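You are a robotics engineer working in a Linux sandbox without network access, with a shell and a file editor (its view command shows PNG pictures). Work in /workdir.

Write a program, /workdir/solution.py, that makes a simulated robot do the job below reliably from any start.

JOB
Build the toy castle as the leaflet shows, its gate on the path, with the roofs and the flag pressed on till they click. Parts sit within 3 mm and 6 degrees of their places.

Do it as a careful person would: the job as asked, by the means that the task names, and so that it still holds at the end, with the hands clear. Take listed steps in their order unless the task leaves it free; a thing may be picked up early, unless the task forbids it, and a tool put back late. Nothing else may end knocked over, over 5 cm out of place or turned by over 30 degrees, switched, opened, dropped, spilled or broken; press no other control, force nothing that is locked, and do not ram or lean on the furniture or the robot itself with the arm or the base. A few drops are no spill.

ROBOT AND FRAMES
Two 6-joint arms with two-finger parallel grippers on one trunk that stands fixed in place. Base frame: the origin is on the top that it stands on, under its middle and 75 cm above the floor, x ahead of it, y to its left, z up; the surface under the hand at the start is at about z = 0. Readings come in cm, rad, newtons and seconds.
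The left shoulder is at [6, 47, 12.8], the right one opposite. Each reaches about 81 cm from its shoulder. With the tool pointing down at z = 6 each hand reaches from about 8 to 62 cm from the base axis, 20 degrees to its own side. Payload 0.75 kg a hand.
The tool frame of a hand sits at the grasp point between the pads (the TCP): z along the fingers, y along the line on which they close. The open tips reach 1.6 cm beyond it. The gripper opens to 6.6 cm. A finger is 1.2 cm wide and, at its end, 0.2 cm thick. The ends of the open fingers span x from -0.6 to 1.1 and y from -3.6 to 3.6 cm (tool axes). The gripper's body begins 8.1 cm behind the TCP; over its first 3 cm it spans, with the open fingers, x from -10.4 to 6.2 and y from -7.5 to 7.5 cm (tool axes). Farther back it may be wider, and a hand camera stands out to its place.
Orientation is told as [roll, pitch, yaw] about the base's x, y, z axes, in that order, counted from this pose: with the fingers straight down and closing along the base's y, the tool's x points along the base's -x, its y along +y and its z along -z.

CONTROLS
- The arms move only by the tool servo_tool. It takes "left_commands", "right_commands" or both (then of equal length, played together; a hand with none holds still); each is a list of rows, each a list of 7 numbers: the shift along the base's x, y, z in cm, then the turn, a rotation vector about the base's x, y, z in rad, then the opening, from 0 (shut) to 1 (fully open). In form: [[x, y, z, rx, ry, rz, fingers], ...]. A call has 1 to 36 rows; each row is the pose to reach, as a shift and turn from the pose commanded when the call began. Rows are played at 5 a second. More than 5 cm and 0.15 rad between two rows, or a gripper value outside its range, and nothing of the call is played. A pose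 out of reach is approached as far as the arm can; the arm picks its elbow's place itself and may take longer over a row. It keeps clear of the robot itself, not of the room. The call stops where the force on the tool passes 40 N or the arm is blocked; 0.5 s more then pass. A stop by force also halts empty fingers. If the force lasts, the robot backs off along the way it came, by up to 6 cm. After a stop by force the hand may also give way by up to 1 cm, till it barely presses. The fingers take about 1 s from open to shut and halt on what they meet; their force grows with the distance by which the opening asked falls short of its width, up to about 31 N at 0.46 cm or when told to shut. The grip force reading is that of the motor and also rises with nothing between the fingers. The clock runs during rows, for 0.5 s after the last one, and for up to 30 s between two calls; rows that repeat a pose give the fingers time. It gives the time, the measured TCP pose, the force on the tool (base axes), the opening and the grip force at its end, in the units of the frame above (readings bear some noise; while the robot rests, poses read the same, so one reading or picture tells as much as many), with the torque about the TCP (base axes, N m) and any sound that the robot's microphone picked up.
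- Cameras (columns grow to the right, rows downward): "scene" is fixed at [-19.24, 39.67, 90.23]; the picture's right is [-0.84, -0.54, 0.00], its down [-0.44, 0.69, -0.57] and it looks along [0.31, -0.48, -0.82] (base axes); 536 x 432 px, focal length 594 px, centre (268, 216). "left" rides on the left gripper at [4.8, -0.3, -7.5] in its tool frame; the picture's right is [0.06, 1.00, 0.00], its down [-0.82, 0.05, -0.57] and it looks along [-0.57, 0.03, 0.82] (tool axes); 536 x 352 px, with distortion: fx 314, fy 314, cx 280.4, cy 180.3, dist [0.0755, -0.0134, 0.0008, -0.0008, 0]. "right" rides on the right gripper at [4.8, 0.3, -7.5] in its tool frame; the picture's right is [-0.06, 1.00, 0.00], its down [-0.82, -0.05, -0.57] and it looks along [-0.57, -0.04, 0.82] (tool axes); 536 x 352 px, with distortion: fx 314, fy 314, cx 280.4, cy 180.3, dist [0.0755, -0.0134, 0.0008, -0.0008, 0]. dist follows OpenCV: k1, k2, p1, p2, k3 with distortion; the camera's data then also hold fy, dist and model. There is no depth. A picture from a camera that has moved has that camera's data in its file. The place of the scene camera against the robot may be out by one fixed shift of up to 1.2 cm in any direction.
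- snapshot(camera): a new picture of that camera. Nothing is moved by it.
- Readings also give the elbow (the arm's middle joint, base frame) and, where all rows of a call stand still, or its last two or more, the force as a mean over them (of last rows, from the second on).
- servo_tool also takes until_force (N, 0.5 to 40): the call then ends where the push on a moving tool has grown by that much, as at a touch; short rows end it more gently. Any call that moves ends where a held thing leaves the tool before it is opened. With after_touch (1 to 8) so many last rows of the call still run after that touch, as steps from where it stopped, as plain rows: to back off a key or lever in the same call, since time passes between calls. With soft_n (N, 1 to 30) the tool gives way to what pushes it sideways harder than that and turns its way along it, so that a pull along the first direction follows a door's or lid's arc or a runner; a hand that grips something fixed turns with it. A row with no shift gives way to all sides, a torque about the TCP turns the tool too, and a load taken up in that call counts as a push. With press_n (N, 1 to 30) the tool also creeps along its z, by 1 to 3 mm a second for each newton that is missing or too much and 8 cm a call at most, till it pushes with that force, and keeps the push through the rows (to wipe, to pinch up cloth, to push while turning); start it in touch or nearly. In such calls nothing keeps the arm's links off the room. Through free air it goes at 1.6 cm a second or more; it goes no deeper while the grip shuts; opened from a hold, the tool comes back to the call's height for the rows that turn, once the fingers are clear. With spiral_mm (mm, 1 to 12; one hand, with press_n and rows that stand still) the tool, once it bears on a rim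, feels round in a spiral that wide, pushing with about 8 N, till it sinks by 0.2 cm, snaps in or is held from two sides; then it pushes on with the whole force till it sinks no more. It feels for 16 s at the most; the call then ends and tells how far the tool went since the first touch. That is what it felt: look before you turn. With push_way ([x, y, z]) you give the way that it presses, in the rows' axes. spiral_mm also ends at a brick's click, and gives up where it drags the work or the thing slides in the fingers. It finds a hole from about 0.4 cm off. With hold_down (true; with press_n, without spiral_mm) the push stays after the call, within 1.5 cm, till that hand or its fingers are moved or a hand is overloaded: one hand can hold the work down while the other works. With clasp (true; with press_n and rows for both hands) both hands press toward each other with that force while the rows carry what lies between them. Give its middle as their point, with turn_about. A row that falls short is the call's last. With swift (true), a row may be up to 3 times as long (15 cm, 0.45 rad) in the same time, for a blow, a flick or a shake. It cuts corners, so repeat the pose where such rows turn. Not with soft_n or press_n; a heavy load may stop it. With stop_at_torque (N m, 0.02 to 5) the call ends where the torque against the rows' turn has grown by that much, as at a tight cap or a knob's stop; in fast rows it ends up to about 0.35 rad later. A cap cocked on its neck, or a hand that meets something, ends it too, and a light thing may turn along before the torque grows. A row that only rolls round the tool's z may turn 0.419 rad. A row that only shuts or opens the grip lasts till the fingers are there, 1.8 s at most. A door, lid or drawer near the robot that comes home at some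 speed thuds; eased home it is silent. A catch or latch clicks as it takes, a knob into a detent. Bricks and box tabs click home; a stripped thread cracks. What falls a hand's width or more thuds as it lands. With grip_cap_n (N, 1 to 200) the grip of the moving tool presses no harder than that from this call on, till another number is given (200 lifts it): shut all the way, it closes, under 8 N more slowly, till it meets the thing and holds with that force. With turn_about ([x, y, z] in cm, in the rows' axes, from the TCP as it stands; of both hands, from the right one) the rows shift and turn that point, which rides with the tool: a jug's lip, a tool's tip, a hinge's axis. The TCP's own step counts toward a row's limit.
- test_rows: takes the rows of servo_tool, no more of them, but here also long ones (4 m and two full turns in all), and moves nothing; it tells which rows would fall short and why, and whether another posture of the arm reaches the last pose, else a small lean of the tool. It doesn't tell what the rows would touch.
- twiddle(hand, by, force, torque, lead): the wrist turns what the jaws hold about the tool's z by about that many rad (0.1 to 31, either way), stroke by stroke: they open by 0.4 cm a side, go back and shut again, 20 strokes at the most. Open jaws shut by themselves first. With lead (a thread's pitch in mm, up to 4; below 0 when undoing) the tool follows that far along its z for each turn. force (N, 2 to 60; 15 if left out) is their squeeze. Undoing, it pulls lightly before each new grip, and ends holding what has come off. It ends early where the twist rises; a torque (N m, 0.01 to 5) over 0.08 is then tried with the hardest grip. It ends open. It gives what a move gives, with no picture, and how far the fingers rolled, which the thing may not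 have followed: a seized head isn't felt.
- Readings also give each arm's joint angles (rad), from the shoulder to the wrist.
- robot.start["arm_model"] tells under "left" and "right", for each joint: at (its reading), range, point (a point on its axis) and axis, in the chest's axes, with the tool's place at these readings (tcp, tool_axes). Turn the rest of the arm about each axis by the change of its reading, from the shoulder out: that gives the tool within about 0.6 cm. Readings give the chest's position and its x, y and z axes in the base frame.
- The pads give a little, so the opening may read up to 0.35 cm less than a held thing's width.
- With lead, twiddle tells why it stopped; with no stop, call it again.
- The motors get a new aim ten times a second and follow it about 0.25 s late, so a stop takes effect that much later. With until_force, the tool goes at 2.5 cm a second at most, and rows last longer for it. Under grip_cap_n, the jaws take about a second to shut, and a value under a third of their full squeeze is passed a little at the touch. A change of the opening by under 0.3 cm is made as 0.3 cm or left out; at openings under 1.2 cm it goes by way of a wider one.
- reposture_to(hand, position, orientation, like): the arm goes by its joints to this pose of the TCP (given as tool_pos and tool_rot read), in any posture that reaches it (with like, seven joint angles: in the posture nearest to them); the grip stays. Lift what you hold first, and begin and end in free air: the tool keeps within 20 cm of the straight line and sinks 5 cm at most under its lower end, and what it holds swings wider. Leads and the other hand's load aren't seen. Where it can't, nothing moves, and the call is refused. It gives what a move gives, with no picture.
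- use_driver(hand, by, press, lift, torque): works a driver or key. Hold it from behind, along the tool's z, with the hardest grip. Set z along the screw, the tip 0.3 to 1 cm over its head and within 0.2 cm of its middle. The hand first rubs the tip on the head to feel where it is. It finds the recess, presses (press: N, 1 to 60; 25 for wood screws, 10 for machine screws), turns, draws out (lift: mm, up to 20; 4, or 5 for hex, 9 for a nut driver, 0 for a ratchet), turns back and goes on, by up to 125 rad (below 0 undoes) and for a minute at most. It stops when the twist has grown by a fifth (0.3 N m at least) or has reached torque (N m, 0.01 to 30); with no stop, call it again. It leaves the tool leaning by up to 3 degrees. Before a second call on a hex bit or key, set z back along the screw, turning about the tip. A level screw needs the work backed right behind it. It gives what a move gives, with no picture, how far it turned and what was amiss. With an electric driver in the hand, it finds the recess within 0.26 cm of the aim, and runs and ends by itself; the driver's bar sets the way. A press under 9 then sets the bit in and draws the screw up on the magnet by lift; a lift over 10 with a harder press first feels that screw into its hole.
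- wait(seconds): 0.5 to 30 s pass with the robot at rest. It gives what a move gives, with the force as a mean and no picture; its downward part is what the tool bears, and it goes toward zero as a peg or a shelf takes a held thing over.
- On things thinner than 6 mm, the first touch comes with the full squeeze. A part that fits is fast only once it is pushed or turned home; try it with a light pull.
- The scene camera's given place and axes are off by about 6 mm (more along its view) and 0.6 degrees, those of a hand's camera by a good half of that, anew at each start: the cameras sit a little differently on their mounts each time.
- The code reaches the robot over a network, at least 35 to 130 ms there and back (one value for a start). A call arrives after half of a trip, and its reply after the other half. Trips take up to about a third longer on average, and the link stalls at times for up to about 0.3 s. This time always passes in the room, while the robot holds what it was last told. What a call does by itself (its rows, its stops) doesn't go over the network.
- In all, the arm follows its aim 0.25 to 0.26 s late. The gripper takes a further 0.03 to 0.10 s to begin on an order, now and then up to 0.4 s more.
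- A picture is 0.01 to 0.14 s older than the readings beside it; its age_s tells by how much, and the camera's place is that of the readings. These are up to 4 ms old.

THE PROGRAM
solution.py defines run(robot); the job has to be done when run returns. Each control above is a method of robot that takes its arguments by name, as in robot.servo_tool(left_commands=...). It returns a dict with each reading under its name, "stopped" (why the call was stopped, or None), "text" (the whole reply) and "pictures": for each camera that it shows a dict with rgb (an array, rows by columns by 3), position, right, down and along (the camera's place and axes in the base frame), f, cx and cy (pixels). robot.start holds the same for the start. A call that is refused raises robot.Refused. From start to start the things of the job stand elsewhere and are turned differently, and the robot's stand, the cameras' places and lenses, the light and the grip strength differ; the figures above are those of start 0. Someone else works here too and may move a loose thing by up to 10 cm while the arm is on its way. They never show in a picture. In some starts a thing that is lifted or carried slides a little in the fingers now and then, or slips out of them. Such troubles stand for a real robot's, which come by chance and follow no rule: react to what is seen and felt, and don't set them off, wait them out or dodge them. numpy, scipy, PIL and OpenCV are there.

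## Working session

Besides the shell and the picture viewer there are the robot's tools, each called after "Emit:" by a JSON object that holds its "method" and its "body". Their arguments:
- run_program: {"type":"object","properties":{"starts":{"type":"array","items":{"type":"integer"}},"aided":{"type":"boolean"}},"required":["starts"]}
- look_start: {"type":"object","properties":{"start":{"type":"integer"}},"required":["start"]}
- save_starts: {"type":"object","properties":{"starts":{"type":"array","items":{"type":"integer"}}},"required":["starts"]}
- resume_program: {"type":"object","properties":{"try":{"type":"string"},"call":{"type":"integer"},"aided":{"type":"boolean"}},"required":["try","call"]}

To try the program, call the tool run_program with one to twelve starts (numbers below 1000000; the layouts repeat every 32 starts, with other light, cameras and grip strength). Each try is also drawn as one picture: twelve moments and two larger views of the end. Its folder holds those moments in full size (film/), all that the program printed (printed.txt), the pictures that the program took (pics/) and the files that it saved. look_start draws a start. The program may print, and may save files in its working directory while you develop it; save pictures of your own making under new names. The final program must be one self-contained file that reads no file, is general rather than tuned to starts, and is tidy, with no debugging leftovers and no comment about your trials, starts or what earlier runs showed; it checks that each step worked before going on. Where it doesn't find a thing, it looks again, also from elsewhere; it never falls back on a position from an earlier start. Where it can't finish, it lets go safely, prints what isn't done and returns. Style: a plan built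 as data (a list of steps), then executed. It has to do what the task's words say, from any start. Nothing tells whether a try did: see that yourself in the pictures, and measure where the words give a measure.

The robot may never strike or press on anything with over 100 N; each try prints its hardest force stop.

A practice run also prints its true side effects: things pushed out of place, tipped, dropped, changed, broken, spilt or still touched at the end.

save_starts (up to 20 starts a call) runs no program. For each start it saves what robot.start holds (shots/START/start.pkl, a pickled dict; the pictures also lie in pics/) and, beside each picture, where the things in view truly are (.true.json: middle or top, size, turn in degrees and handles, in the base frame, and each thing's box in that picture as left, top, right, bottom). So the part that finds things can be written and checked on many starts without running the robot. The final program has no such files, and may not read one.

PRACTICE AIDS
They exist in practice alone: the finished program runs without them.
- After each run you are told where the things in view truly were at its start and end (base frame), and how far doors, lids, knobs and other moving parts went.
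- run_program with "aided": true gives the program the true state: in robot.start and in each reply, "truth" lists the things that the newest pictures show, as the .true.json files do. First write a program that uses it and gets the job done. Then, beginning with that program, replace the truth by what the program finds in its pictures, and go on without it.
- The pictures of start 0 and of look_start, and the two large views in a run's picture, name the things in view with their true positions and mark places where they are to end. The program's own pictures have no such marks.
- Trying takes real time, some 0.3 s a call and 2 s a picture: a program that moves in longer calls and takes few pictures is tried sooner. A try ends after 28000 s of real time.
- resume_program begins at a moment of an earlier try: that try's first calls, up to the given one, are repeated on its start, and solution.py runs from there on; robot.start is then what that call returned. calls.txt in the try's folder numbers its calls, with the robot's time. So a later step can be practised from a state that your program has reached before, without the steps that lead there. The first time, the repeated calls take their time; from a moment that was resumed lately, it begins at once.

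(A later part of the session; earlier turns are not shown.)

```bash
cd /workdir && cat src/78_finder.py && cat src/20_shapes.py | sed -n 1,143p
```

```text
# ---------------------------------------------------------------- recognising things

WIDE_FIT = (6, 4, 3, 2, 1.4, 1, 0.7)
SURE, FAIR = 0.78, 0.55


def resting(thing, shift=0.5, lift=0.15, tilt=0.02):
    """How well the pose of a thing is known that rests on something level."""
    middle = apply(thing.pose, thing.shape.solid.middle)
    return trust((shift, shift, lift), (tilt, tilt, 0.15), shifted(thing.pose, -middle))


def merit(views, thing, things):
    """How well a thing's edges and colour agree with the views, from 0 to 1."""
    (cover, _), = seek(views, thing.shape, [thing.pose], np.zeros((1, 3)), [t for t in things if t is not thing], 0.1)
    hits, count = sum(view.agreement(thing, things) for view in views)
    return np.sqrt(cover * hits / (count + 10))


def turn_right(views, thing, things):
    """Of the turns in which the thing looks alike, gives it the one that agrees best; tells by what lead."""
    local, scores = thing.local, []
    for alike in thing.kind.alike:
        thing.local = local @ alike
        scores.append(sum(view.agreement(thing, things) for view in views) @ (1.0, -0.7))
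    thing.local = local @ thing.kind.alike[np.argmax(scores)]
    return np.diff(sorted([-np.inf] + scores))[-1]


@dataclass(order=True)
class Find:
    """A thing as it was recognised, with its merit and its lead over the turns that look alike."""
    merit: float = 0.0
    lead: float = np.inf
    thing: Thing = field(default=None, compare=False)


def settle(views, thing, things, spreads, blurs=WIDE_FIT, turning=True):
    """Lays a resting thing on the edges of the views."""
    pairs, hands = [(view, thing) for view in views], {view.hand: view.hand.local for view in views}
    loose, lead = {hand: trust(0.1, 0.003) for hand in hands}, np.inf
    fit(pairs, {thing: resting(thing, *spreads), **loose}, things, blurs)
    if turning and len(thing.kind.alike) > 1:
        lead = turn_right(views, thing, things)
        fit(pairs, {thing: resting(thing, *spreads), **loose}, things, (2, 1))
    found = Find(merit(views, thing, things), lead, thing)
    for hand, local in hands.items():
        hand.local = local
    return found


def recognise(views, kind, poses, step, things, free=(0.15, 0.02), turning=True):
    """The thing of this kind that suits the views best, sought up to ten steps away from these poses."""
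    best = Find()
    for cover, T in seek(views, kind.shape, poses, lattice(10 * step, step), things, step / 2)[:3] if views else ():
        if cover > 0.3 and best.merit < 0.82:
            blurs = (10, 8) * (step > 0.5) + WIDE_FIT
            best = max(best, settle(views, Thing(kind, T), things, (step + 0.3, *free), blurs, turning))
    return best


# ---------------------------------------------------------------- looking over the table

FLOORS = ("table", "brown", "green")
LOOSE_PARTS = [[BOARD], [TALL_TOWER, SHORT_TOWER, SHORT_TOWER], [RED_ROOF], [DARK_ROOF, DARK_ROOF],
               [WALL, WALL, GATE], [PORTCULLIS], [FLAG]]


def slab(height):
    return [(Solid([box(-80, 120, -120, 120, -5, height)]), np.eye(4))]


class Finder:
    """Looks over the table and finds the things on it."""

    def __init__(self, room):
        self.room, self.views = room, []

    # -- looking

    def look(self, arm, q):
        """Takes a picture at these joint angles, or from as near to them as the arm gets."""
        try:
            if not self.room.other(arm).held:
                self.room.park(self.room.other(arm))
            self.room.travel(arm, q)
        except Trouble as trouble:
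            print("Looking from elsewhere:", trouble)
        self.views.append(self.room.look(arm))
        return self.views[-1]

    def screens(self):
        return [(thing.shape.bulk, thing.pose) for thing in self.room.things if thing.shape.hides]

    def best_views(self, point, count=4):
        """The views that show this point of the table best."""
        scores = [view.coverage(point[None] * (1, 1, 0), self.screens(), 28)[0] for view in self.views]
        return [self.views[k] for k in np.argsort(scores)[::-1][:count] if scores[k] > max(0.004, 0.03 * max(scores))]

    def sweep(self, enough=0.4):
        """Looks where the table has been seen least; tells whether there was such a place."""
        points = self.room.floor(4.0)
        points, screens = points[self.room.usable_floor(points)], self.screens()
        points = points[np.all([solid.distance(apply(inv(T), points)) > 2 for solid, T in screens], axis=0)] if screens else points
        wishes = np.prod([np.ones(len(points))] + [1 - 0.8 * view.coverage(points, screens, 55) for view in self.views], axis=0)
        gaze = self.room.widest_gaze(points, wishes ** 2, 36, 50) if (wishes > enough).sum() > 8 else None
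        if gaze:
            self.look(*gaze)
        return bool(gaze)

    def look_closer(self, point):
        gaze = self.room.widest_gaze(point[None], np.ones(1), 20, 30) or self.room.widest_gaze(point[None], np.ones(1), 30, 45)
        if gaze:
            self.look(*gaze)

    def look_round(self, points):
        """Pictures of these points of the castle from three sides."""
        room, views = self.room, []
        middle = points.mean(axis=0)
        for bearing in yaw_of(room.base.pose) + np.array([-90, 30, 150]) * DEG:
            eyes = []
            for arm in room.arms:
                poses = room.gazes(arm, middle, 22, 34, 1.1, 400)
                q, good = room.usable(arm, poses, room.obstacles(arm, alone=True), MARGIN + 0.5)
                sides = unit((poses @ arm.eye)[:, :3, 3] - middle) @ (np.cos(bearing), np.sin(bearing), 0.6)
                eyes += [(sides[k] - np.abs(q[k] - arm.q).max() / 20, arm, q[k]) for k in np.flatnonzero(good & (np.abs(q[:, 3]) < 1.3))]
            if eyes:
                views.append(self.look(*max(eyes, key=lambda entry: entry[0])[1:]))
        return views

    # -- finding

    def lead(self, shape, duds=()):
        """The spot of the table at which the views agree best on a patch of a shape's colour that is not explained."""
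        points = self.room.floor(0.5) + Z
        known = [(t.shape.solid, t.pose) for t in self.room.things if t.shape.colour == shape.colour]
        known += [(t.shape.bulk, t.pose) for t in self.room.things if t.kind is LEAFLET]
        known += [(PATH, t.pose) for t in self.room.things if t.kind is BASE and shape.colour == "tan"]
        votes, voters = np.zeros((2, *points.shape[:2]))
        for view in self.views:
            unknown = view.valid & ~cv2.dilate(view.covered(known + view.screens), np.ones((11, 11), np.uint8))
            patches = cv2.medianBlur(view.tinted(shape.colour), 5) & unknown
            away = cv2.distanceTransform(1 - patches, cv2.DIST_L2, 3)
            seen = apply(inv(view.camera.pose), points)
            at = view.lens.indices(view.lens.project(seen))[::-1]
            weight = unknown[at] * (seen[..., 2] > 5) / (1 + (seen ** 2).sum(-1) / 1000)
            yes = away[at] * seen[..., 2] < 0.6 * view.lens.f
            no = ~yes & (view.tinted(*FLOORS)[at] > 0)
            votes, voters = votes + weight * (yes - 1.5 * no), voters + weight * (yes | no)
        votes = np.maximum(votes, 0) / (voters + 0.5) * self.room.usable_floor(points)
        votes = cv2.GaussianBlur(votes, (0, 0), shape.solid.radius * 0.7)
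        for dud in duds:
            votes[np.linalg.norm(points - dud, axis=-1) < shape.solid.radius + 1] = 0
        return points.reshape(-1, 3)[votes.argmax()] * (1, 1, 0) if votes.max() > 0.04 else None

    def identify(self, kinds, point):
        """The thing of one of these kinds that lies about this point of the table."""
        views, things, best = self.best_views(point), self.room.things, Find()
        step = 0.3 if kinds[0].shape.solid.radius < 8 else 0.6
        floors = [0.0] + [height for t in things for kind, height in ((BOARD, 0.9), (BASE, 1.33))
                          if t.kind is kind and step < 0.5 and t.shape.bulk.distance(apply(inv(t.pose), [point]))[0] < 3]
        for way, kind, height in itertools.product(range(3), dict.fromkeys(kinds), floors):
            if way < len(kind.rests) and best.merit < (0.82 if way else 1):
                poses = [shifted(T, point + height * Z) for T in kind.rests[way]]
                free = (0.6, 0.2) if len(floors) > 1 or kind is FLAG else (0.15, 0.02)
                best = max(best, recognise(views, kind, poses, step, things, free))
        return best

    def examine(self, point, guess):
        """Makes a guess about this point of the table, and again after closer looks while it is not sure."""
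        found = guess()
        for looks in range(3):
            if found.merit > SURE - 0.07 * looks and found.lead > 20 and len(self.best_views(point)) > 1:
                break
            self.look_closer(point)
            found = guess()
            if found.merit < 0.35:
                break
        NOTE(self, point, found)  #DEV
        if found.merit > FAIR:
            self.room.things.append(found.thing)
            return found.thing
        return None

    def find_in_slots(self, kinds):
        """Finds the parts that stand in the board, and strikes them off the list."""
        for board, kind in itertools.product(self.room.all_of(BOARD), SLOTS):
            for T in board.pose @ np.array(SLOTS[kind]):
                taken = any(gap(thing.pose, T)[0] < 2 for thing in self.room.all_of(kind))
                if kind in kinds and not taken:
                    point = T[:3, 3] * (1, 1, 0)
                    if self.examine(point, lambda: recognise(self.best_views(point), kind, [T], 0.12, self.room.things,
                                                             (0.1, 0.03), False)):
                        kinds.remove(kind)
                        self.room.things[-1].put(self.room.things[-1].pose, board)

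    def find(self, kinds):
        """Finds a thing for each of these kinds, which have one colour."""
        kinds, duds = list(kinds), []
        self.find_in_slots(kinds)
        for _ in range(14):
            point = self.lead(kinds[0].shape, duds) if kinds else None
            if point is not None:
                def guess():
                    anew = self.lead(kinds[0].shape, duds)
                    near = anew is not None and np.linalg.norm(anew - point) < 7
                    return self.identify(kinds, anew if near else point)
                thing = self.examine(point, guess)
                if thing:
                    kinds.remove(thing.kind)
                else:
                    duds.append(point)
            elif not (kinds and self.sweep(0.1)):
                break

    def find_missing(self):
        for kinds in LOOSE_PARTS:
            missing = list(kinds)
            for thing in self.room.things:
                if thing.kind in missing:
                    missing.remove(thing.kind)
            if missing:
                self.find(missing)

    def review(self, point):
        """Looks anew about this point, where something has changed, and finds again whatever has moved."""
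        room, self.views = self.room, []
        room.unseen = slab(11)
        try:
            for spread, near, far in ((12, 36, 48), (8, 28, 40)):
                points = point * (1, 1, 0) + lattice(spread, spread / 3)
                gaze = room.widest_gaze(points, np.ones(len(points)), near, far)
                if gaze:
                    self.look(*gaze)
            for thing in sorted(room.things, key=lambda thing: len(thing.lineage())):
                if thing.parent in [None] + room.all_of(BOARD) and thing in room.things and thing.kind is not LEAFLET:
                    self.confirm(thing)
            self.find_missing()
        finally:
            room.unseen = []

    def confirm(self, thing):
        """Forgets a part that is not where it was, and follows the base or the board if it has moved."""
        room, point = self.room, apply(thing.pose, thing.shape.solid.middle) * (1, 1, 0)
        others = [t for t in room.things if t is not thing]
        views = [view for view in self.views if view.agreement(thing, room.things)[1] > 40]
        if views and thing.kind in (BASE, BOARD):
            found = recognise(views, thing.kind, [thing.pose], 0.2, others, turning=False)
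            if found.merit < FAIR + 0.1:
                self.look_closer(point)
                room.forget(thing)
                spot = self.lead(thing.shape)
                found = max(found, Find() if spot is None else self.identify([thing.kind], spot))
                room.things = others + [thing]
            NOTE(self, point, found)  #DEV
            if found.merit > FAIR:
                thing.local = placed(*found.thing.pose[:2, 3], 0, yaw_of(found.thing.pose))
            elif thing.kind is BOARD:
                room.forget(thing)
        elif views and seek(views, thing.shape, [thing.pose], lattice(1.2, 0.3), others, 0.2)[0][0] < 0.45:
            print("  forget", thing.kind.name, seek(views, thing.shape, [thing.pose], lattice(1.2, 0.3), others, 0.2)[0][0])  #DEV
            room.forget(thing)

    # -- the first survey

    def glance(self, arm):
        """A look over the middle of the table, which also tells the table's colour."""
        points = self.room.floor(2.0)
        points = points[self.room.usable_floor(points) & (points[..., 0] < 38)]
        wishes = 1 / (1 + (np.linalg.norm(points - (25, 0, 0), axis=1) / 12) ** 4)
        gaze = self.room.widest_gaze(points, wishes, 42, 55, [arm])
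        if gaze is None:
            raise Trouble("no place to look over the table from")
        view = self.look(*gaze)
        arm.white = np.median(view.lens.pick(view.smooth, view.pixels(points[view.unhidden(points, [])])), axis=0) + 1
        return view

    def find_base(self):
        room = self.room
        for arm in room.arms * 3:
            view = self.glance(arm)
            self.views = [view]
            point = self.lead(BASE.shape)
            if point is not None and not room.things:
                poses = [shifted(T, point) for T in BASE.rests[0]]
                found = recognise([view], BASE, poses, 0.6, [], (2.0, 0.1))
                NOTE(self, point, found)  #DEV
                room.things = [found.thing] if found.merit > FAIR + 0.1 else []
            if room.things and all(one.white is not None for one in room.arms):
                room.base, self.views = room.things[0], []
                return
        raise Trouble("the base is nowhere to be seen")

    def calibrate_on_base(self, sightings, near, far, count):
        """Takes each arm through postures in which it sees the base, and calibrates it by them."""
        room, base = self.room, self.room.base
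        for arm in room.arms:
            wanted = count + sum(s.arm is arm for s in sightings)
            for q in itertools.chain(*(room.telling_postures(arm, base.pose[:3, 3], near, far, count) for _ in range(2))):
                if sum(s.arm is arm for s in sightings) < wanted:
                    view = self.look(arm, q)
                    poses = [base.pose @ placed(yaw=yaw) for yaw in np.arange(-2, 3) * 0.07]
                    seen = Thing(BASE, seek([view], BASE.shape, poses, lattice(10, 0.6), [], 0.3)[0][1])
                    weight = fit([(view, seen)], {seen: trust(2, 0.1)}, (), (10, 8) + WIDE_FIT)
                    print("   sighting", arm.side, round(merit([view], seen, ()), 2), six(inv(base.pose) @ seen.pose))  #DEV
                    if merit([view], seen, ()) > FAIR + 0.1:
                        sightings.append(Sighting(arm, view.q, inv(view.camera.pose) @ seen.pose, weight))
                        misfits = calibrate(room.arms, base, sightings)
            if sum(s.arm is arm for s in sightings) < wanted - 1:
                raise Trouble(f"the {arm.side} camera does not find the base")
        print("   misfits", misfits.round(1))  #DEV
        for view in self.views:
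            view.renew()

    def find_leaflet(self):
        for _ in range(5):
            poses = [[placed(55, y, 0, yaw - PI / 2) for yaw in np.arange(-5, 6) * 0.08] for y in (-24, -8, 8, 24)]
            found = max(recognise(self.views, LEAFLET, some, 1.3, []) for some in poses)
            if found.merit > FAIR:
                found = recognise(self.views, LEAFLET, [found.thing.pose], 0.6, [])
                NOTE(self, found.thing.pose[:3, 3], found)  #DEV
                self.room.things.append(found.thing)
                return True
            self.sweep(0.0)
        return False

    def find_edges(self):
        """Finds how far the table has been seen to reach."""
        xs, ys = np.arange(20.0, 85), np.arange(-85.0, 85)
        points = np.stack(np.broadcast_arrays(xs[:, None], ys, 0.0), axis=-1).reshape(-1, 3)
        votes = sum(view.unhidden(points, self.screens()) * (
            view.lens.pick(view.tinted("table") & ~view.tinted("grey", "black"), view.pixels(points)) - 0.5)
            for view in self.views).reshape(len(xs), len(ys))
        rows, columns = np.sign(votes[:, np.abs(ys) < 54]).sum(1) > 8, np.sign(votes[xs < 58]).sum(0) > 4
        self.room.bound(xs[(xs > 59) & ~rows].min(initial=80) - 1.5, ys[(ys < -57) & ~columns].max(initial=-80) + 1.5,
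                        ys[(ys > 54) & ~columns].min(initial=80) - 1)

    def survey(self):
        """Calibrates the arms and finds all things, keeping the hands above whatever has not been seen yet."""
        room, sightings = self.room, []
        for arm in room.arms:
            arm.jaws(WIDEST)
            if arm.hand.pose[2, 3] < 27:
                arm.follow([arm.q - (0, 0.3, 0, 0, 0, 0)])
        room.things, room.unseen = [], slab(27)
        self.find_base()
        self.calibrate_on_base(sightings, 40, 50, 3)
        if not self.find_leaflet():
            raise Trouble("the leaflet is nowhere to be seen")
        room.unseen = slab(11)
        self.calibrate_on_base(sightings, 24, 32, 5)
        turn_right(self.views, room.base, room.things)
        for _ in range(6):
            self.find_edges()
            if not self.sweep():
                break
        self.find_missing()
        room.unseen = []
        return True


# ---------------------------------------------------------------- the toy's parts
# Each part has its origin in the middle of its foot and z up, as it stands in the castle.

class Shape:
    """What a kind of thing looks like: its solid and points along the edges that a camera sees."""

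    def __init__(self, colour, pieces, painted=(), spacing=0.25, bulk=None, hides=True):
        self.colour, self.spacing, self.hides = colour, spacing, hides
        self.solid = Solid(pieces)
        self.bulk = Solid(bulk or [self.solid.corners[ConvexHull(self.solid.corners).vertices]])
        rows = self.solid.creases(spacing)
        twins = [j for i, j in cKDTree(rows[:, :3]).query_pairs(0.75 * spacing)
                 if abs(rows[i, 3:6] @ rows[j, 3:6]) > 0.999
                 and np.linalg.norm(cross(rows[i, :3] - rows[j, :3], rows[i, 3:6])) < 0.01]
        rows = np.delete(rows, twins, axis=0)
        self.painted = np.zeros(len(rows), bool)
        for outline, normal in painted:
            for a, b in zip(outline, np.roll(outline, 1, axis=0)):
                points = along_line(a, b, spacing)
                rows = np.vstack([rows] + [np.r_[p, unit(b - a), normal, normal] for p in points])
        self.painted = np.arange(len(rows)) >= len(self.painted)
        self.points, self.ways, self.one, self.other = np.split(rows, 4, axis=1)
        self.rounded = ((self.one * self.other).sum(1) > 0.9) & ~self.painted

    @cached_property
    def cloud(self):
        return Cloud(self.bulk.skin(0.8))

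    @cached_property
    def body(self):
        """Points spread through the solid."""
        random, pieces = np.random.default_rng(0), self.solid.pieces
        areas = np.array([ConvexHull(piece).area for piece in pieces])
        return np.array([random.dirichlet(np.full(len(pieces[k]), 2 / len(pieces[k]))) @ pieces[k]
                         for k in random.choice(len(pieces), 60, p=areas / areas.sum())])

    def halo(self, eye, by):
        """Points that lie by so much outside the outline as it is seen from the eye."""
        rays = self.points - eye
        which = np.flatnonzero((rays * self.one).sum(1) * (rays * self.other).sum(1) < 0)
        which = which[::1 + len(which) // 150]
        out = unit(cross(rays[which], self.ways[which]))
        out *= np.sign((out * (self.one + self.other)[which]).sum(1, keepdims=True))
        points = self.points[which] + by * out
        points = points[~self.solid.hides(eye, 3 * points - 2 * eye, min(by / 2, 0.25))]
        return points[::1 + len(points) // 70]


def tower_shape(height, windows, half=2.2, groove=0.35, depth=0.6, mouth=0.05, foot=0.2, inset=0.02, ww=0.345, wh=1.12, wp=0.45):
    """A hexagonal tower; its two grooves lie 30 degrees to either side of x."""
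    body = np.vstack([hexagon(half, foot), hexagon(half, height)])
    sides = []
    for angle in (-PI / 6, PI / 6):
        out, across = placed(yaw=angle)[:3, :2].T
        sides.append([[(out, half - depth)]] + [
            [(-s * across, -groove), (out - s * across, half - groove - mouth)] for s in (-1, 1)])
    pieces = [np.vstack([hexagon(half - inset, 0), hexagon(half - inset, foot)])]
    for a, b in ((0, 0), (0, 2), (1, 0), (1, 1), (2, 1), (2, 2)):
        piece = body
        for normal, limit in sides[0][a] + sides[1][b]:
            piece = clipped(piece, normal, limit)
        pieces.append(piece)
    painted = []
    for angle, sill in itertools.product(np.arange(90, 271, 60) * DEG, windows):
        outline = [(half, y, sill + z) for y, z in ((-ww, 0), (ww, 0), (ww, wh), (0, wh + wp), (-ww, wh))]
        painted.append((apply(placed(yaw=angle), outline), placed(yaw=angle)[:3, 0]))
    return Shape("grey", pieces, painted)


def base_shape(span=13.0, rim=3.2, socket=2.275, top=1.33, floor=0.5, pw=1.5, p0=-6.8, p1=-0.8, pz=0.06):
    """The green plate; the path leaves it toward -y."""
    middles = ring(span / np.sqrt(3), 0, 3, PI / 2)
    outline = np.vstack([hexagon(rim, 0, PI / 2) + middle for middle in middles])[:, :2]
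    outline = outline[ConvexHull(outline).vertices]
    pieces = [prism(outline, 0, top), prism(outline, 0, floor)]
    for middle in middles:
        pieces[0] = clipped(pieces[0], unit(middle), np.linalg.norm(middle) - 1.2 * socket)
        corner = clipped(prism(outline, 0, top), -unit(middle), -3.0)
        pieces += [clipped(corner, -out, -out @ middle - socket) for out in ring(1, 0, 6)]
    path = np.array([(-pw, p0, top), (pw, p0, top), (pw, p1, top), (-pw, p1, top)])
    return Shape("green", pieces, [(path + (0, 0, pz), (0, 0, 1))], spacing=0.35, hides=False)


PATH = Solid([box(-1.5, 1.5, -6.8, -0.8, 1.3, 1.4)])


def wall_shape(half=4.8, thick=0.3, body=4.5, top=5.3, merlon=0.485, pitch=1.7):
    pieces = [box(-half, half, -thick, thick, 0, body)]
    pieces += [box(k * pitch - merlon, k * pitch + merlon, -thick, thick, 0, top) for k in range(-2, 3)]
    return Shape("tan", pieces)


def gate_shape(half=4.8, thick=0.3, body=4.5, top=5.3, m0=2.915, m1=3.885, wide=2.5, deep=0.8, high=5.8,
               slot=1.75, gap=0.21, arch=1.3, spring=2.62):
    pieces = []
    for s in (-1, 1):
        pieces += [box(s * wide, s * half, -thick, thick, 0, body), box(s * m0, s * m1, -thick, thick, 0, top),
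                   box(s * slot, s * wide, -deep, deep, 0, high), box(s * arch, s * wide, -deep, -gap, 0, high),
                   box(s * arch, s * wide, gap, deep, 0, high)]
        angles = np.linspace(0, PI, 7)
        bow = np.column_stack([arch * np.cos(angles), spring + arch * np.sin(angles)])
        pieces += [plate([a, b, (a[0], high), (b[0], high)], s * gap, s * deep) for a, b in zip(bow, bow[1:])]
    bulk = [box(-half, half, -thick, thick, 0, top), box(-wide, wide, -deep, deep, 0, high)]
    return Shape("tan", pieces, bulk=bulk)


def portcullis_shape():
    """Of its grille, one row of holes tells which end is which."""
    holes = [(np.array([(x + dx, s * 0.15, 1.8 + dz) for dx, dz in ((-0.24, -0.26), (0.24, -0.26), (0.24, 0.26), (-0.24, 0.26))]),
              s * Y) for x in (-1.05, -0.35, 0.35, 1.05) for s in (-1, 1)]
    return Shape("black", [box(-1.7, 1.7, -0.15, 0.15, 0, 7.4)], holes, spacing=0.15)


def roof_shape(colour, half=2.6, skirt=0.9, top=4.9, crown=0.01, pin=0.0, pin_top=4.9):
    pieces = [np.vstack([hexagon(half, 0), hexagon(half, skirt), hexagon(crown, top)])]
    if pin:
        pieces.append(np.vstack([ring(pin, top, 16), ring(pin, pin_top, 16)]))
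    return Shape(colour, pieces)


def flag_shape(cup=0.64, cup_top=1.1, neck=1.45, pole=0.24, high=5.2, f0=3.1, f1=5.03, reach=2.93, tip=4.03, thick=0.04):
    """The pennant points along x."""
    pieces = [np.vstack([ring(cup, 0, 16), ring(cup, cup_top, 16), ring(pole, neck, 16)]),
              np.vstack([ring(pole, neck, 16), ring(pole, high, 16), ring(0.08, high + 0.2, 16)]),
              plate([(0, f0), (reach, tip), (0, f1)], -thick, thick)]
    return Shape("yellow", pieces, spacing=0.15, bulk=pieces)


def board_shape():
    """The stand in which the walls and the portcullis wait."""
    pieces = [box(-10.1, 10.1, -7.5, 7.5, 0, 0.9)]
    for s in (-1, 1):
        pieces += [box(x - 0.75, x + 0.75, y + s * 0.36, y + s * 1.1, 0.9, 2.2) for x in (-7.55, -0.25) for y in (-5, 0, 5)]
        pieces.append(box(4.75, 8.25, 4 + s * 0.21, 4 + s * 0.97, 0.9, 2.3))
    return Shape("brown", pieces, spacing=0.35, bulk=pieces + [box(5.65, 6.15, -4.4, -3.9, 0.9, 1.7)], hides=False)


def leaflet_shape():
    """The sheet leans back from the front edge of its foot; it faces -y."""
    sheet = np.array([(x, y + more, z) for x in (-21, 21) for y, z in ((-9.65, 0), (4.5, 26.7)) for more in (0, 0.3)])
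    return Shape("grey", [sheet], spacing=1.0, bulk=[np.vstack([sheet, box(-21, 21, -9.65, 9.65, 0, 0.3)])])
```

```bash
cd /workdir && for s in 0 2 4 5 7 25; do echo "--- $s"; grep -n "SAVED\|=====\|snap\|click\|Setback" runs/021_start$s/log.txt | sed 's/  */ /g' | cut -c1-120 | awk '/roof/{p=1} p' | head -24; done; ls runs/021_start7 | head -20; head -5 runs/021_start7/calls.txt
```

```text
--- 0
522:===== left roof pick left 1.3 [ 0.31 0.55 1.88 83.33 -144.33 10.97]
560: reply left 828.7 {'heard': 'snap'}
563:SAVED 9 t 832.6 cpu 41 things 14
564:===== right roof pick left 1.0 [ 0.29 0.5 1.69 83.33 -144.33 10.97]
578: reply left 863.9 {'heard': 'snap'}
587:SAVED 10 t 890.4 cpu 44 things 14
588:===== red roof pick left 2.1 [ 0.97 -0. 1.67 -0. -150. -0. ]
602:Setback: the left arm was stopped: stopped in row 4 (left hand): the force on the tool passed its limit at 48 N (the
612:SAVED 11 t 930.9 cpu 45 things 14
664: reply left 965.1 {'heard': 'snap', 'stops so far': '1, the hardest at 48 N'}
670:SAVED 12 t 968.7 cpu 47 things 14
671:===== flag pick right 7.7 [ 0.06 1.24 1.62 51.74 -67.42 87.87]
791:Setback: the flag does not sit right
800:SAVED 13 t 1099.0 cpu 53 things 14
801:Setback: there is no part for the flag, or no grip leads to its place
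809:SAVED 14 t 1110.7 cpu 55 things 14
810:Setback: there is no part for the flag, or no grip leads to its place
819:SAVED 15 t 1122.8 cpu 57 things 14
820:Setback: there is no part for the flag, or no grip leads to its place
829:SAVED 16 t 1135.0 cpu 59 things 14
830:Setback: there is no part for the flag, or no grip leads to its place
838:SAVED 17 t 1144.5 cpu 60 things 14
839:Setback: there is no part for the flag, or no grip leads to its place
847:SAVED 18 t 1154.9 cpu 62 things 14
--- 2
410:===== left roof pick left 1.0 [ 0.13 0.22 1.8 90. -155.88 -0. ]
446: reply left 685.0 {'heard': 'snap'}
449:SAVED 8 t 689.0 cpu 43 things 14
450:===== right roof pick left 3.3 [ 0.27 0.46 1.92 139.3 80.43 -37.33]
482: reply left 737.7 {'heard': 'snap'}
485:SAVED 9 t 741.6 cpu 45 things 14
486:===== red roof pick left 7.4 [ 0.12 -0.22 2. 90. 155.88 0. ]
491:Setback: the left arm was stopped: stopped in row 4 (left hand): the force on the tool passed its limit at 42 N (the
501:SAVED 10 t 778.3 cpu 48 things 14
502:===== red roof pick left 2.1 [ -0.27 -0.46 1.92 -76.37 132.27 20.46]
558: reply left 820.1 {'heard': 'snap', 'stops so far': '1, the hardest at 42 N'}
564:SAVED 11 t 823.7 cpu 50 things 14
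565:===== flag pick right 7.8 [ 0. 1.3 0.35 69.28 -69.28 69.28]
630:Setback: the flag and its place are not seen as expected
639:SAVED 12 t 895.7 cpu 53 things 14
668:Setback: the flag does not sit right
683:SAVED 13 t 970.5 cpu 63 things 14
684:Setback: there is no part for the flag, or no grip leads to its place
691:SAVED 14 t 981.8 cpu 64 things 14
692:Setback: there is no part for the flag, or no grip leads to its place
700:SAVED 15 t 991.1 cpu 65 things 14
701:Setback: there is no part for the flag, or no grip leads to its place
707:SAVED 16 t 998.4 cpu 66 things 14
708:Setback: there is no part for the flag, or no grip leads to its place
--- 4
378:===== left roof pick left 1.9 [ 0.31 -0.55 1.88 -83.33 -144.33 -10.97]
412: reply left 674.9 {'heard': 'snap'}
415:SAVED 8 t 679.2 cpu 32 things 14
416:===== right roof pick left 2.8 [ 0.53 -0. 1.92 -173.87 0. 46.59]
439: reply left 721.9 {'heard': 'snap'}
442:SAVED 9 t 725.5 cpu 34 things 14
443:===== red roof pick left 1.7 [ 0.15 -0. 2.01 -178.46 0. 23.49]
522:Setback: the red roof does not go in
524:SAVED 10 t 842.5 cpu 39 things 14
557:Setback: the red roof does not sit right
558:Setback: row 1 steps farther than a row can; nothing moved
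559:SAVED 11 t 924.7 cpu 42 things 13
560:Setback: there is no part for the red roof, or no grip leads to its place
561:Setback: row 1 steps farther than a row can; nothing moved
562:SAVED 12 t 927.7 cpu 42 things 13
563:Setback: there is no part for the red roof, or no grip leads to its place
564:Setback: row 1 steps farther than a row can; nothing moved
565:SAVED 13 t 930.6 cpu 42 things 13
566:Setback: there is no part for the red roof, or no grip leads to its place
567:Setback: row 1 steps farther than a row can; nothing moved
568:SAVED 14 t 933.5 cpu 43 things 13
569:Setback: there is no part for the red roof, or no grip leads to its place
570:Setback: row 1 steps farther than a row can; nothing moved
571:SAVED 15 t 936.4 cpu 43 things 13
--- 5
428:===== left roof pick left 1.2 [ 0.05 -0.08 1.82 -148.44 85.7 19.54]
445:Setback: the grip on the dark roof failed
453:SAVED 8 t 768.9 cpu 39 things 14
454:===== left roof pick left 1.3 [ 0.07 0.13 2.01 148.44 85.7 -19.54]
694:Setback: the left roof does not go in
701:SAVED 9 t 905.8 cpu 44 things 14
738: reply left 932.0 {'heard': 'snap', 'stops so far': '1, the hardest at 40 N'}
744:SAVED 10 t 935.5 cpu 46 things 14
745:===== right roof pick left 1.2 [ -0.31 0.55 1.88 148.44 -85.7 19.54]
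754:Setback: the left arm was stopped: stopped in row 1 (left hand): the force on the tool passed its limit at 65 N (the
767:SAVED 11 t 982.4 cpu 48 things 14
768:===== right roof pick left 1.0 [ -0.29 0.5 1.69 148.44 -85.7 19.54]
798:Setback: the left arm was stopped: stopped in row 1 (left hand): the force on the tool passed its limit at 46 N (the
806:SAVED 12 t 1015.1 cpu 50 things 14
807:===== right roof pick left 1.2 [ 0.13 0.22 1.8 90. -155.88 -0. ]
841:Setback: the right roof and its place are not seen as expected
850:SAVED 13 t 1058.3 cpu 52 things 14
855:Setback: the right roof and its place are not seen as expected
884:SAVED 14 t 1094.2 cpu 54 things 14
885:===== right roof pick left 1.0 [ -0.05 0.08 1.82 83.33 144.33 -10.97]
919:Setback: the right roof and its place are not seen as expected
928:SAVED 15 t 1138.9 cpu 57 things 14
933:Setback: the right roof and its place are not seen as expected
940:SAVED 16 t 1153.7 cpu 58 things 14
--- 7
329:===== left roof pick left 1.1 [ 0.09 -0. 1.82 -178.46 0. 23.49]
363: reply left 616.3 {'heard': 'snap'}
367:SAVED 8 t 620.6 cpu 40 things 14
368:===== right roof pick left 0.6 [ 0.13 0.22 1.8 90. -155.88 -0. ]
382:Setback: the right roof and its place are not seen as expected
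385:SAVED 9 t 669.6 cpu 42 things 14
388:Setback: the right roof and its place are not seen as expected
391:SAVED 10 t 688.6 cpu 44 things 14
394:Setback: the right roof and its place are not seen as expected
396:SAVED 11 t 701.7 cpu 46 things 14
399:Setback: the right roof and its place are not seen as expected
402:SAVED 12 t 719.1 cpu 48 things 14
405:Setback: the right roof and its place are not seen as expected
408:SAVED 13 t 742.5 cpu 50 things 14
411:Setback: the right roof and its place are not seen as expected
413:SAVED 14 t 759.9 cpu 51 things 14
416:Setback: the right roof and its place are not seen as expected
419:SAVED 15 t 786.1 cpu 53 things 14
422:Setback: the right roof and its place are not seen as expected
424:SAVED 16 t 801.4 cpu 55 things 14
427:Setback: the right roof and its place are not seen as expected
429:Setback: there is no place to lay the dark roof down
--- 25
386:===== left roof pick left 2.0 [ 0.27 0.46 1.92 139.3 80.43 -37.33]
424: reply left 699.0 {'heard': 'snap'}
429:SAVED 9 t 703.4 cpu 46 things 14
430:===== right roof pick left 0.7 [ -0.58 0. 1.69 178.46 -0. 23.49]
463: reply left 756.3 {'heard': 'snap'}
466:SAVED 10 t 759.7 cpu 48 things 14
467:===== red roof pick left 3.0 [ 0.43 -0.75 1.5 -76.37 -132.27 -20.46]
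539:Setback: the red roof does not go in
542:SAVED 11 t 862.2 cpu 53 things 14
591:Setback: the red roof does not go in
594:SAVED 12 t 926.1 cpu 58 things 14
648:Setback: the red roof does not go in
651:SAVED 13 t 995.3 cpu 63 things 14
705:Setback: the red roof does not go in
707:SAVED 14 t 1068.0 cpu 69 things 14
771:Setback: the red roof does not go in
774:SAVED 15 t 1148.1 cpu 76 things 14
827:Setback: the red roof does not go in
830:SAVED 16 t 1216.6 cpu 83 things 14
883:Setback: the red roof does not go in
886:SAVED 17 t 1285.6 cpu 90 things 14
946:Setback: the red roof does not go in
949:SAVED 18 t 1357.1 cpu 97 things 14
998:Setback: the red roof does not go in
calls.txt
film
film.png
im000.jpg
im001.jpg
im002.jpg
im003.jpg
im004.jpg
im005.jpg
im006.jpg
im007.jpg
im008.jpg
im009.jpg
im010.jpg
im011.jpg
im012.jpg
im013.jpg
im014.jpg
im015.jpg
im016.jpg
1 1.2 s servo_tool
2 2.3 s servo_tool
3 4.0 s servo_tool
4 6.1 s servo_tool
5 6.2 s snapshot
```

```bash
cd /workdir && sed -n '671,800p' runs/021_start0/log.txt | sed 's/  */ /g' | cut -c1-130 | awk 'NR<25 || NR>60' | head -100; sed -n '639,683p' runs/021_start2/log.txt | sed 's/  */ /g' | cut -c1-130
```

```text
===== flag pick right 7.7 [ 0.06 1.24 1.62 51.74 -67.42 87.87]
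 reply left 975.2 {'stops so far': '1, the hardest at 48 N'}
 reply right 977.4 {'stops so far': '1, the hardest at 48 N'}
 [79] t977 spot 0.84 0.84 [ 0.34 0.19 -0.08 0.33 -2.5 0.07]
 reply right 979.3 {'stops so far': '1, the hardest at 48 N'}
 reply right 980.5 {'stops so far': '1, the hardest at 48 N'}
 [80] t980 spot 0.89 0.87 [-0.02 0.09 0.07 1.18 0.08 1.94]
 reply right 982.1 {'stops so far': '1, the hardest at 48 N'}
 reply right 983.1 {'stops so far': '1, the hardest at 48 N'}
 -0.4 -4.3 z 19.1 b 0.0 P 1.5/ 1.5 [ 4. 24. 1.]
 reply right 984.0 {'stops so far': '1, the hardest at 48 N'}
 -0.0 -2.9 z 14.3 b 1.0 P 3.1/ 3.1 [3. 1. 3.]
 reply right 984.8 {'stops so far': '1, the hardest at 48 N'}
 0.8 -1.3 z 9.8 b 2.5 P 5.9/ 5.9 [ 3. -9. 3.]
 reply right 985.6 {'stops so far': '1, the hardest at 48 N'}
 0.2 -0.3 z 3.1 b 2.3 P 5.7/ 5.9 [ 4. -9. 1.]
 reply right 986.4 {'stops so far': '1, the hardest at 48 N'}
 1.2 0.3 z 0.6 b 2.1 P 5.0/ 5.9 [ 5. -9. 1.]
 reply right 987.2 {'stops so far': '1, the hardest at 48 N'}
 -0.3 0.3 z 2.8 b 0.0 P 4.4/ 5.9 [ 6. -7. 5.]
 reply right 988.0 {'stops so far': '1, the hardest at 48 N'}
 -0.3 0.5 z 2.1 b 0.9 P 4.4/ 5.9 [ 6. -9. 3.]
 reply right 988.9 {'stops so far': '1, the hardest at 48 N'}
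 -0.3 0.8 z 0.8 b 1.3 P 6.0/ 6.0 [ 7. -8. 7.]
 reply right 1025.6 {'stops so far': '1, the hardest at 48 N'}
 reply left 1031.8 {'stops so far': '1, the hardest at 48 N'}
 reply right 1033.6 {'stops so far': '1, the hardest at 48 N'}
 reply right 1038.4 {'stops so far': '1, the hardest at 48 N'}
 [83] t1038 watch [0.59 0.72 0.79] [ 0.23 -0.01 -0.11 -0.15 -1.01 1.96]
 reply left 1040.2 {'stops so far': '1, the hardest at 48 N'}
 reply left 1041.0 {'stops so far': '1, the hardest at 48 N'}
 0.5 3.6 z 1.8 b 6.5 P 0.8/ 0.0 [ 14. -12. -10.]
 reply left 1041.9 {'stops so far': '1, the hardest at 48 N'}
 2.2 0.9 z 3.5 b10.4 P 2.4/ 0.0 [ 10. -15. -6.]
 reply left 1042.7 {'stops so far': '1, the hardest at 48 N'}
 0.6 -1.3 z 4.0 b13.2 P 4.1/ 0.0 [ 6. -18. -7.]
 reply left 1043.5 {'stops so far': '1, the hardest at 48 N'}
 0.5 -1.7 z 2.4 b13.7 P 6.0/ 6.0 [ 4. -15. -4.]
 reply left 1044.3 {'stops so far': '1, the hardest at 48 N'}
 -0.4 -2.1 z 2.2 b15.7 P 9.0/ 6.0 [ -5. -14. -4.]
 reply left 1045.2 {'stops so far': '1, the hardest at 48 N'}
 -0.4 -1.8 z 1.9 b17.7 P 10.4/ 6.0 [-10. -17. -4.]
 reply left 1046.0 {'stops so far': '1, the hardest at 48 N'}
 -0.8 0.3 z 1.8 b19.7 P 10.6/ 6.0 [-11. -14. -4.]
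 reply left 1046.8 {'stops so far': '1, the hardest at 48 N'}
 -0.5 0.5 z 1.9 b20.0 P 10.9/ 6.0 [-13. -14. -4.]
 reply left 1047.6 {'stops so far': '1, the hardest at 48 N'}
 -0.4 0.6 z 1.9 b20.2 P 8.2/ 6.0 [-12. -14. -4.]
 reply left 1048.5 {'stops so far': '1, the hardest at 48 N'}
 -0.4 0.6 z 1.9 b20.4 P 5.5/ 6.0 [-12. -14. -4.]
 blocked at 0.64
 reply left 1049.3 {'stops so far': '1, the hardest at 48 N'}
 reply left 1050.7 {'stops so far': '1, the hardest at 48 N'}
 [85] t1051 watch [0.65 0.71 0.83] [-0.24 -0.09 -0.01 -0.5 -0.68 2.97]
 reply left 1052.8 {'stops so far': '1, the hardest at 48 N'}
 reply left 1053.8 {'stops so far': '1, the hardest at 48 N'}
 1.4 0.9 z -4.3 b 1.0 P 6.0/ 0.0 [19. -2. -7.]
 reply left 1054.6 {'stops so far': '1, the hardest at 48 N'}
 1.0 0.0 z -4.4 b 1.1 P 6.2/ 0.0 [ 20. -3. -11.]
 reply left 1055.4 {'stops so far': '1, the hardest at 48 N'}
 0.9 -0.0 z -4.4 b 1.3 P 6.9/ 0.0 [ 20. -3. -11.]
 reply left 1056.3 {'stops so far': '1, the hardest at 48 N'}
 1.8 -3.1 z 15.3 b 2.2 P 14.0/ 0.0 [ 2. -2. 1.]
 reply left 1057.2 {'stops so far': '1, the hardest at 48 N'}
 -0.0 -1.6 z 15.1 b 4.5 P 14.8/ 0.0 [-4. -1. 4.]
 sunk 0.01 False
 reply left 1059.4 {'stops so far': '1, the hardest at 48 N'}
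 pressed 16 [ 25.962 -11.05 19.398] 18.6 0.38 False
 reply left 1061.6 {'stops so far': '1, the hardest at 48 N'}
 pressed 20 [ 25.995 -11.2 19.381] 23.2 0.38 False
 reply left 1063.8 {'stops so far': '1, the hardest at 48 N'}
 pressed 24 [ 26.016 -11.2 18.717] 24.3 0.38 False
 reply left 1066.0 {'stops so far': '1, the hardest at 48 N'}
 pressed 28 [ 25.976 -10.866 12.88 ] 2.9 0.35 False
 reply left 1066.9 {'stops so far': '1, the hardest at 48 N'}
 reply left 1068.3 {'stops so far': '1, the hardest at 48 N'}
 reply left 1069.9 {'stops so far': '1, the hardest at 48 N'}
 [87] t1070 seated flag 0.02 0.08 [-0.03 0.07 0. -0.03 0.04 0.07]
 reply right 1075.0 {'stops so far': '1, the hardest at 48 N'}
 reply left 1078.4 {'stops so far': '1, the hardest at 48 N'}
 reply left 1081.4 {'stops so far': '1, the hardest at 48 N'}
 reply right 1084.2 {'stops so far': '1, the hardest at 48 N'}
 reply right 1088.2 {'stops so far': '1, the hardest at 48 N'}
 [89] t1088 seated flag 0.01 0.08 [-0.02 0.07 0.01 -0.01 0.02 0.05]
Setback: the flag does not sit right
 reply left 1090.9 {'stops so far': '1, the hardest at 48 N'}
 reply right 1092.1 {'stops so far': '1, the hardest at 48 N'}
 reply right 1094.2 {'stops so far': '1, the hardest at 48 N'}
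 reply right 1097.0 {'stops so far': '1, the hardest at 48 N'}
 reply right 1099.0 {'stops so far': '1, the hardest at 48 N'}
 note [27. -6.] 0.39 lead inf base [ 27.15 -4.45 -0.08 -0.17 0.48 169.86] views 3
 note [ 33. -31.] 0.85 lead inf board [ 33.4 -31.06 0.01 0.26 -0.2 -85.6 ] views 3
 note [26. -4.] 0.85 lead inf flag [ 26.48 -0.03 1.89 -0.78 128.13 -120.19] views 3
SAVED 13 t 1099.0 cpu 53 things 14
SAVED 12 t 895.7 cpu 53 things 14
 put 2.1 0.0
 reply left 897.0 {'stops so far': '1, the hardest at 42 N'}
 reply right 900.0 {'stops so far': '1, the hardest at 42 N'}
 [71] t900 watch [0.84 0.73 0.71] [-0.22 -0.79 -0.13 -0.6 1.11 1.8 ]
 reply left 902.3 {'stops so far': '1, the hardest at 42 N'}
 reply left 903.0 {'stops so far': '1, the hardest at 42 N'}
 3.2 5.6 z -20.8 b 2.1 P 6.3/ 0.0 [ 25. -11. 1.]
 reply left 903.8 {'stops so far': '1, the hardest at 42 N'}
 2.8 2.3 z -19.9 b 3.2 P 4.8/ 0.0 [ 8. -3. 10.]
 reply left 904.5 {'stops so far': '1, the hardest at 42 N'}
 2.7 0.6 z -19.9 b 3.4 P 5.5/ 0.0 [ 5. -2. 16.]
 sunk -1.54 False
 reply left 906.7 {'stops so far': '1, the hardest at 42 N'}
 pressed 16 [35.888 -8.741 16.002] 16.6 0.39 False
 reply left 908.8 {'stops so far': '1, the hardest at 42 N'}
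 pressed 20 [35.86 -8.901 15.922] 21.8 0.39 False
 reply left 911.0 {'stops so far': '1, the hardest at 42 N'}
 pressed 24 [34.382 -8.938 8.809] 3.3 0.34 False
 reply left 911.7 {'stops so far': '1, the hardest at 42 N'}
 reply left 913.1 {'stops so far': '1, the hardest at 42 N'}
 reply left 914.6 {'stops so far': '1, the hardest at 42 N'}
 [73] t915 seated flag 0.06 0.24 [-0.02 0.2 -0.01 -0.76 -0.03 -0.11]
 reply left 920.1 {'stops so far': '1, the hardest at 42 N'}
 reply right 922.9 {'stops so far': '1, the hardest at 42 N'}
 reply right 927.8 {'stops so far': '1, the hardest at 42 N'}
 reply right 932.0 {'stops so far': '1, the hardest at 42 N'}
 reply left 936.4 {'stops so far': '1, the hardest at 42 N'}
 [75] t936 seated flag 0.01 0.24 [-0.02 0.2 -0. -0.79 -0.05 -0.09]
Setback: the flag does not sit right
 reply left 939.0 {'stops so far': '1, the hardest at 42 N'}
 reply right 940.1 {'stops so far': '1, the hardest at 42 N'}
 reply left 944.7 {'stops so far': '1, the hardest at 42 N'}
 reply right 949.3 {'stops so far': '1, the hardest at 42 N'}
 reply right 954.2 {'stops so far': '1, the hardest at 42 N'}
 reply left 957.1 {'stops so far': '1, the hardest at 42 N'}
 note [30. -8.] 0.73 lead inf base [ 28.32 -7.44 0.14 0.3 0.57 -104.53] views 2
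 reply left 960.4 {'stops so far': '1, the hardest at 42 N'}
 reply right 962.3 {'stops so far': '1, the hardest at 42 N'}
 note [ 34. -35.] 0.87 lead 184 board [ 34.24 -35.33 -0.01 0.11 0.35 -73.13] views 3
 reply right 965.1 {'stops so far': '1, the hardest at 42 N'}
 reply right 967.5 {'stops so far': '1, the hardest at 42 N'}
 reply right 970.5 {'stops so far': '1, the hardest at 42 N'}
 note [32. -8.] 0.66 lead inf flag [ 33.61 -10.3 2.63 -97.05 -34.97 33.48] views 6
SAVED 13 t 970.5 cpu 63 things 14
```

```bash
cd /workdir && sed -n 1,75p src/10_geometry.py && cat src/30_chain.py && cat src/35_body.py | head -60
```

```text
# ---------------------------------------------------------------- poses

def unit(v):
    v = np.asarray(v, float)
    return v / (np.linalg.norm(v, axis=-1, keepdims=True) + 1e-12)


def cross(a, b):
    a, b = np.asarray(a, float), np.asarray(b, float)
    return a[..., [1, 2, 0]] * b[..., [2, 0, 1]] - a[..., [2, 0, 1]] * b[..., [1, 2, 0]]


def wrap(angle, period=2 * PI):
    return (angle + period / 2) % period - period / 2


def pose(position=(0, 0, 0), turn=(0, 0, 0)):
    """The pose with this position and rotation vector."""
    T = np.eye(4)
    T[:3, :3] = cv2.Rodrigues(np.array(turn, float))[0]
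    T[:3, 3] = position
    return T


def frame(position, x, y, z):
    T = np.eye(4)
    T[:3] = np.column_stack([x, y, z, position])
    return T


def squared(T):
    """The pose with its axes made exactly square."""
    u, _, v = np.linalg.svd(T[:3, :3])
    return frame(T[:3, 3], *(u @ v).T)


def placed(x=0.0, y=0.0, z=0.0, yaw=0.0):
    return pose((x, y, z), (0, 0, yaw))


def inv(T):
    out = np.eye(4)
    out[:3, :3] = T[:3, :3].T
    out[:3, 3] = -T[:3, :3].T @ T[:3, 3]
    return out


def apply(T, points):
    return np.asarray(points, float) @ T[:3, :3].T + T[:3, 3]


def rotvec(R):
    sine = np.array([R[2, 1] - R[1, 2], R[0, 2] - R[2, 0], R[1, 0] - R[0, 1]]) / 2
    cosine = (R[0, 0] + R[1, 1] + R[2, 2] - 1) / 2
    if cosine < -0.9:
        return Rotation.from_matrix(R[:3, :3]).as_rotvec()
    length = np.sqrt(sine @ sine) + 1e-15
    return sine * np.arctan2(length, cosine) / length


def twist(T):
    """Position and rotation vector of a pose, as six numbers."""
    return np.concatenate([T[:3, 3], rotvec(T)])


def untwist(six):
    return pose(six[:3], six[3:])


def shifted(T, by):
    out = T.copy()
    out[..., :3, 3] += by
    return out


# ---------------------------------------------------------------- an arm's joints

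def spin(axis, angle, reach=0.0):
    """Poses that turn about y or z by these angles and then go so far along the new z."""
    T = np.zeros(np.shape(angle) + (4, 4))
    T[..., range(4), range(4)] = 1
    i, j = {"y": (2, 0), "z": (0, 1)}[axis]
    T[..., i, i] = T[..., j, j] = np.cos(angle)
    T[..., j, i], T[..., i, j] = np.sin(angle), -np.sin(angle)
    T[..., :3, 3] = reach * T[..., :3, 2]
    return T


class Chain:
    """Waist, shoulder, elbow, forearm roll, wrist pitch and wrist roll, as the motors read them."""

    def __init__(self, start, side):
        model = start["arm_model"][side]
        points = np.array(model["point"])
        upper, fore = points[3] - points[1], points[5] - points[3]
        self.root = squared(frame(start["chest position"], *start["chest axes"])) @ pose(points[1])
        self.upper, self.fore = np.linalg.norm(upper), np.linalg.norm(fore)
        self.hand = np.linalg.norm(model["tcp"] - points[5])
        self.bend = np.arctan2(upper[:2] @ unit(fore[:2]), upper[2]) - model["at"][1]
        self.inward = 1 if side == "right" else -1
        self.signs = np.array([self.inward, 1, 1, self.inward, 1, self.inward])

    def links(self, q):
        """The frames at the shoulder, the elbow, the wrist (before and after its pitch) and the tool."""
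        shoulder = self.root @ spin("z", q[..., 0])
        elbow = shoulder @ spin("y", q[..., 1] + self.bend, self.upper)
        wrist = elbow @ spin("y", q[..., 2] - self.bend, self.fore) @ spin("z", q[..., 3])
        hand = wrist @ spin("y", q[..., 4])
        return shoulder, elbow, wrist, hand, hand @ spin("z", q[..., 5], self.hand)

    def tool(self, q):
        return self.links(q)[-1]

    def joints(self, T):
        """The joint angles for these poses of the tool; not a number where it is out of reach."""
        T = inv(self.root) @ T
        x, y, z = np.moveaxis(T[..., :3, 3] - self.hand * T[..., :3, 2], -1, 0)
        cos = (x * x + y * y + z * z - self.upper ** 2 - self.fore ** 2) / (2 * self.upper * self.fore)
        elbow = np.arccos(np.where(np.abs(cos) < 1, cos, np.nan))
        lift = np.arctan2(np.hypot(x, y), z) - np.arctan2(self.fore * np.sin(elbow), self.upper + self.fore * cos)
        waist = np.arctan2(y, x)
        R = np.swapaxes(spin("z", waist) @ spin("y", lift + elbow), -1, -2) @ T
        return np.stack([waist, lift - self.bend, elbow + self.bend, np.arctan2(R[..., 1, 2], R[..., 0, 2]),
                         np.arccos(np.clip(R[..., 2, 2], -1, 1)), np.arctan2(R[..., 2, 1], -R[..., 2, 0])], axis=-1)

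    def jacobian(self, q):
        """How the tool moves, in its own axes, with each joint."""
        shoulder, elbow, wrist, hand, tool = inv(self.tool(q)) @ np.array(self.links(q))
        axes = np.array([shoulder[:3, 2], shoulder[:3, 1], elbow[:3, 1], wrist[:3, 2], wrist[:3, 1], tool[:3, 2]])
        points = np.array([shoulder, shoulder, elbow, wrist, wrist, tool])[:, :3, 3]
        return np.hstack([cross(points, axes), axes]).T

    def room(self, q):
        """How far the joint that is nearest to a limit still has to go; below 0 beyond it."""
        own = q * self.signs
        out = self.upper * np.sin(q[..., 1] + self.bend) + self.fore * np.sin(q[..., 1] + q[..., 2])
        room = np.minimum((own - JOINTS_LOW).min(axis=-1), (JOINTS_HIGH - own).min(axis=-1))
        bracket = 10.4 * -np.cos(q[..., 5]) + 2.6 * np.abs(np.sin(q[..., 5]))
        bracket = 6.0 * np.sin(q[..., 4]) + np.maximum(bracket, 0) * np.minimum(np.cos(q[..., 4]), 0) - 4.2
        bracket = np.where(q[..., 4] > PI / 2, bracket / 10, 1.0)
        return np.nan_to_num(np.min([room, (out - WRIST_NEAREST) / 25, bracket], axis=0), nan=-1.0)


JOINTS_LOW = np.array([-1.3, -1.7, 0.55, -2.6, 0.25, -3.0])
JOINTS_HIGH = np.array([1.32, 1.17, 2.9, 2.6, 2.13, 3.0])
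WRIST_NEAREST = 14.5


# ---------------------------------------------------------------- the robot's body

PAD = np.array([0.25, 0.0, 0.0])


def finger_shape(sign):
    """A finger with its inner face at y = 0, from sections of (z, half width, inner y, outer y)."""
    cuts = [box(PAD[0] - half, PAD[0] + half, sign * inner, sign * outer, z, z) for z, half, inner, outer in (
        (1.63, 0.52, 0.05, 0.27), (-2.4, 1.55, 0.35, 1.8), (-4.3, 2.5, 0.5, 2.5), (-5.6, 2.75, 0.55, 2.6),
        (-7.0, 2.0, 0.5, 2.5))]
    return Solid([np.vstack(pair) for pair in zip(cuts, cuts[1:])])


FINGERS = {sign: finger_shape(sign) for sign in (-1, 1)}
HAND = Solid([box(-2.3, 2.7, -7.5, 7.5, -9.8, -7.0), box(-4.3, 2.7, -2.4, 2.4, -16.0, -9.0),
              box(-10.4, -4.0, -2.6, 2.6, -14.0, -8.1), box(3.7, 6.2, -1.4, 1.4, -8.8, -6.3),
              prism(ring(3.8, 0, 8)[:, :2], -23.0, -13.0)])
FOREARM = Solid([prism(ring(3.8, 0, 8)[:, :2], -33.0, 2.0)])
UPPER_ARM = Solid([prism(ring(5.5, 0, 8)[:, :2], -32.0, 3.0)])
TURRET = Solid([prism(ring(8.0, 0, 12)[:, :2], -12.8, 3.0), prism(ring(11.0, 0, 12)[:, :2], -12.8, -11.6)])
FINGER_CLOUDS = [(sign, Cloud(Solid([piece]).skin(spacing), extra)) for sign in (-1, 1)
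                 for piece, spacing, extra in zip(FINGERS[sign].pieces, (0.45, 0.9, 1.2, 1.2), (0, 0.2, 0.3, 0.4))]
HAND_CLOUDS = [Cloud(Solid([piece]).skin(1.8), 0.8) for piece in HAND.pieces]
FOREARM_CLOUD = Cloud(FOREARM.skin(4.0), 1.5)


def gripper(width):
    """The solids of a hand with their poses in the tool's frame."""
    return [(FINGERS[sign], pose((0, sign * width / 2, 0))) for sign in (-1, 1)] + [(HAND, np.eye(4))]


def hand_clouds(tools, widths):
    fingers = {sign: shifted(tools, tools[:, :3, 1] * np.reshape(widths, (-1, 1)) * sign / 2) for sign in (-1, 1)}
    return [(cloud, fingers[sign]) for sign, cloud in FINGER_CLOUDS] + [(cloud, tools) for cloud in HAND_CLOUDS]


def clearance(movers, obstacles, enough):
    """For each of the poses that the moving clouds take, how far they are from the obstacles, up to enough."""
    middles = np.array([poses[:, :3, :3] @ cloud.middle + poses[:, :3, 3] for cloud, poses in movers])
    reach = np.array([[cloud.radius + cloud.extra + enough] for cloud, _ in movers])
    least = np.full(middles.shape[1], float(enough))
    for solid, T in obstacles:
        back = inv(T)
        near = solid.distance(apply(back, middles.reshape(-1, 3))).reshape(middles.shape[:2]) < reach
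        for k in np.flatnonzero(near.any(axis=1)):
            cloud, poses = movers[k]
            which = near[k] & (least > -0.3)
            if which.any():
                there = back @ poses[which]
                points = cloud.points @ np.swapaxes(there[:, :3, :3], 1, 2) + there[:, None, :3, 3]
                apart = solid.distance(points.reshape(-1, 3)).reshape(len(there), -1).min(axis=1)
                least[which] = np.minimum(least[which], apart - cloud.extra)
    return least
```

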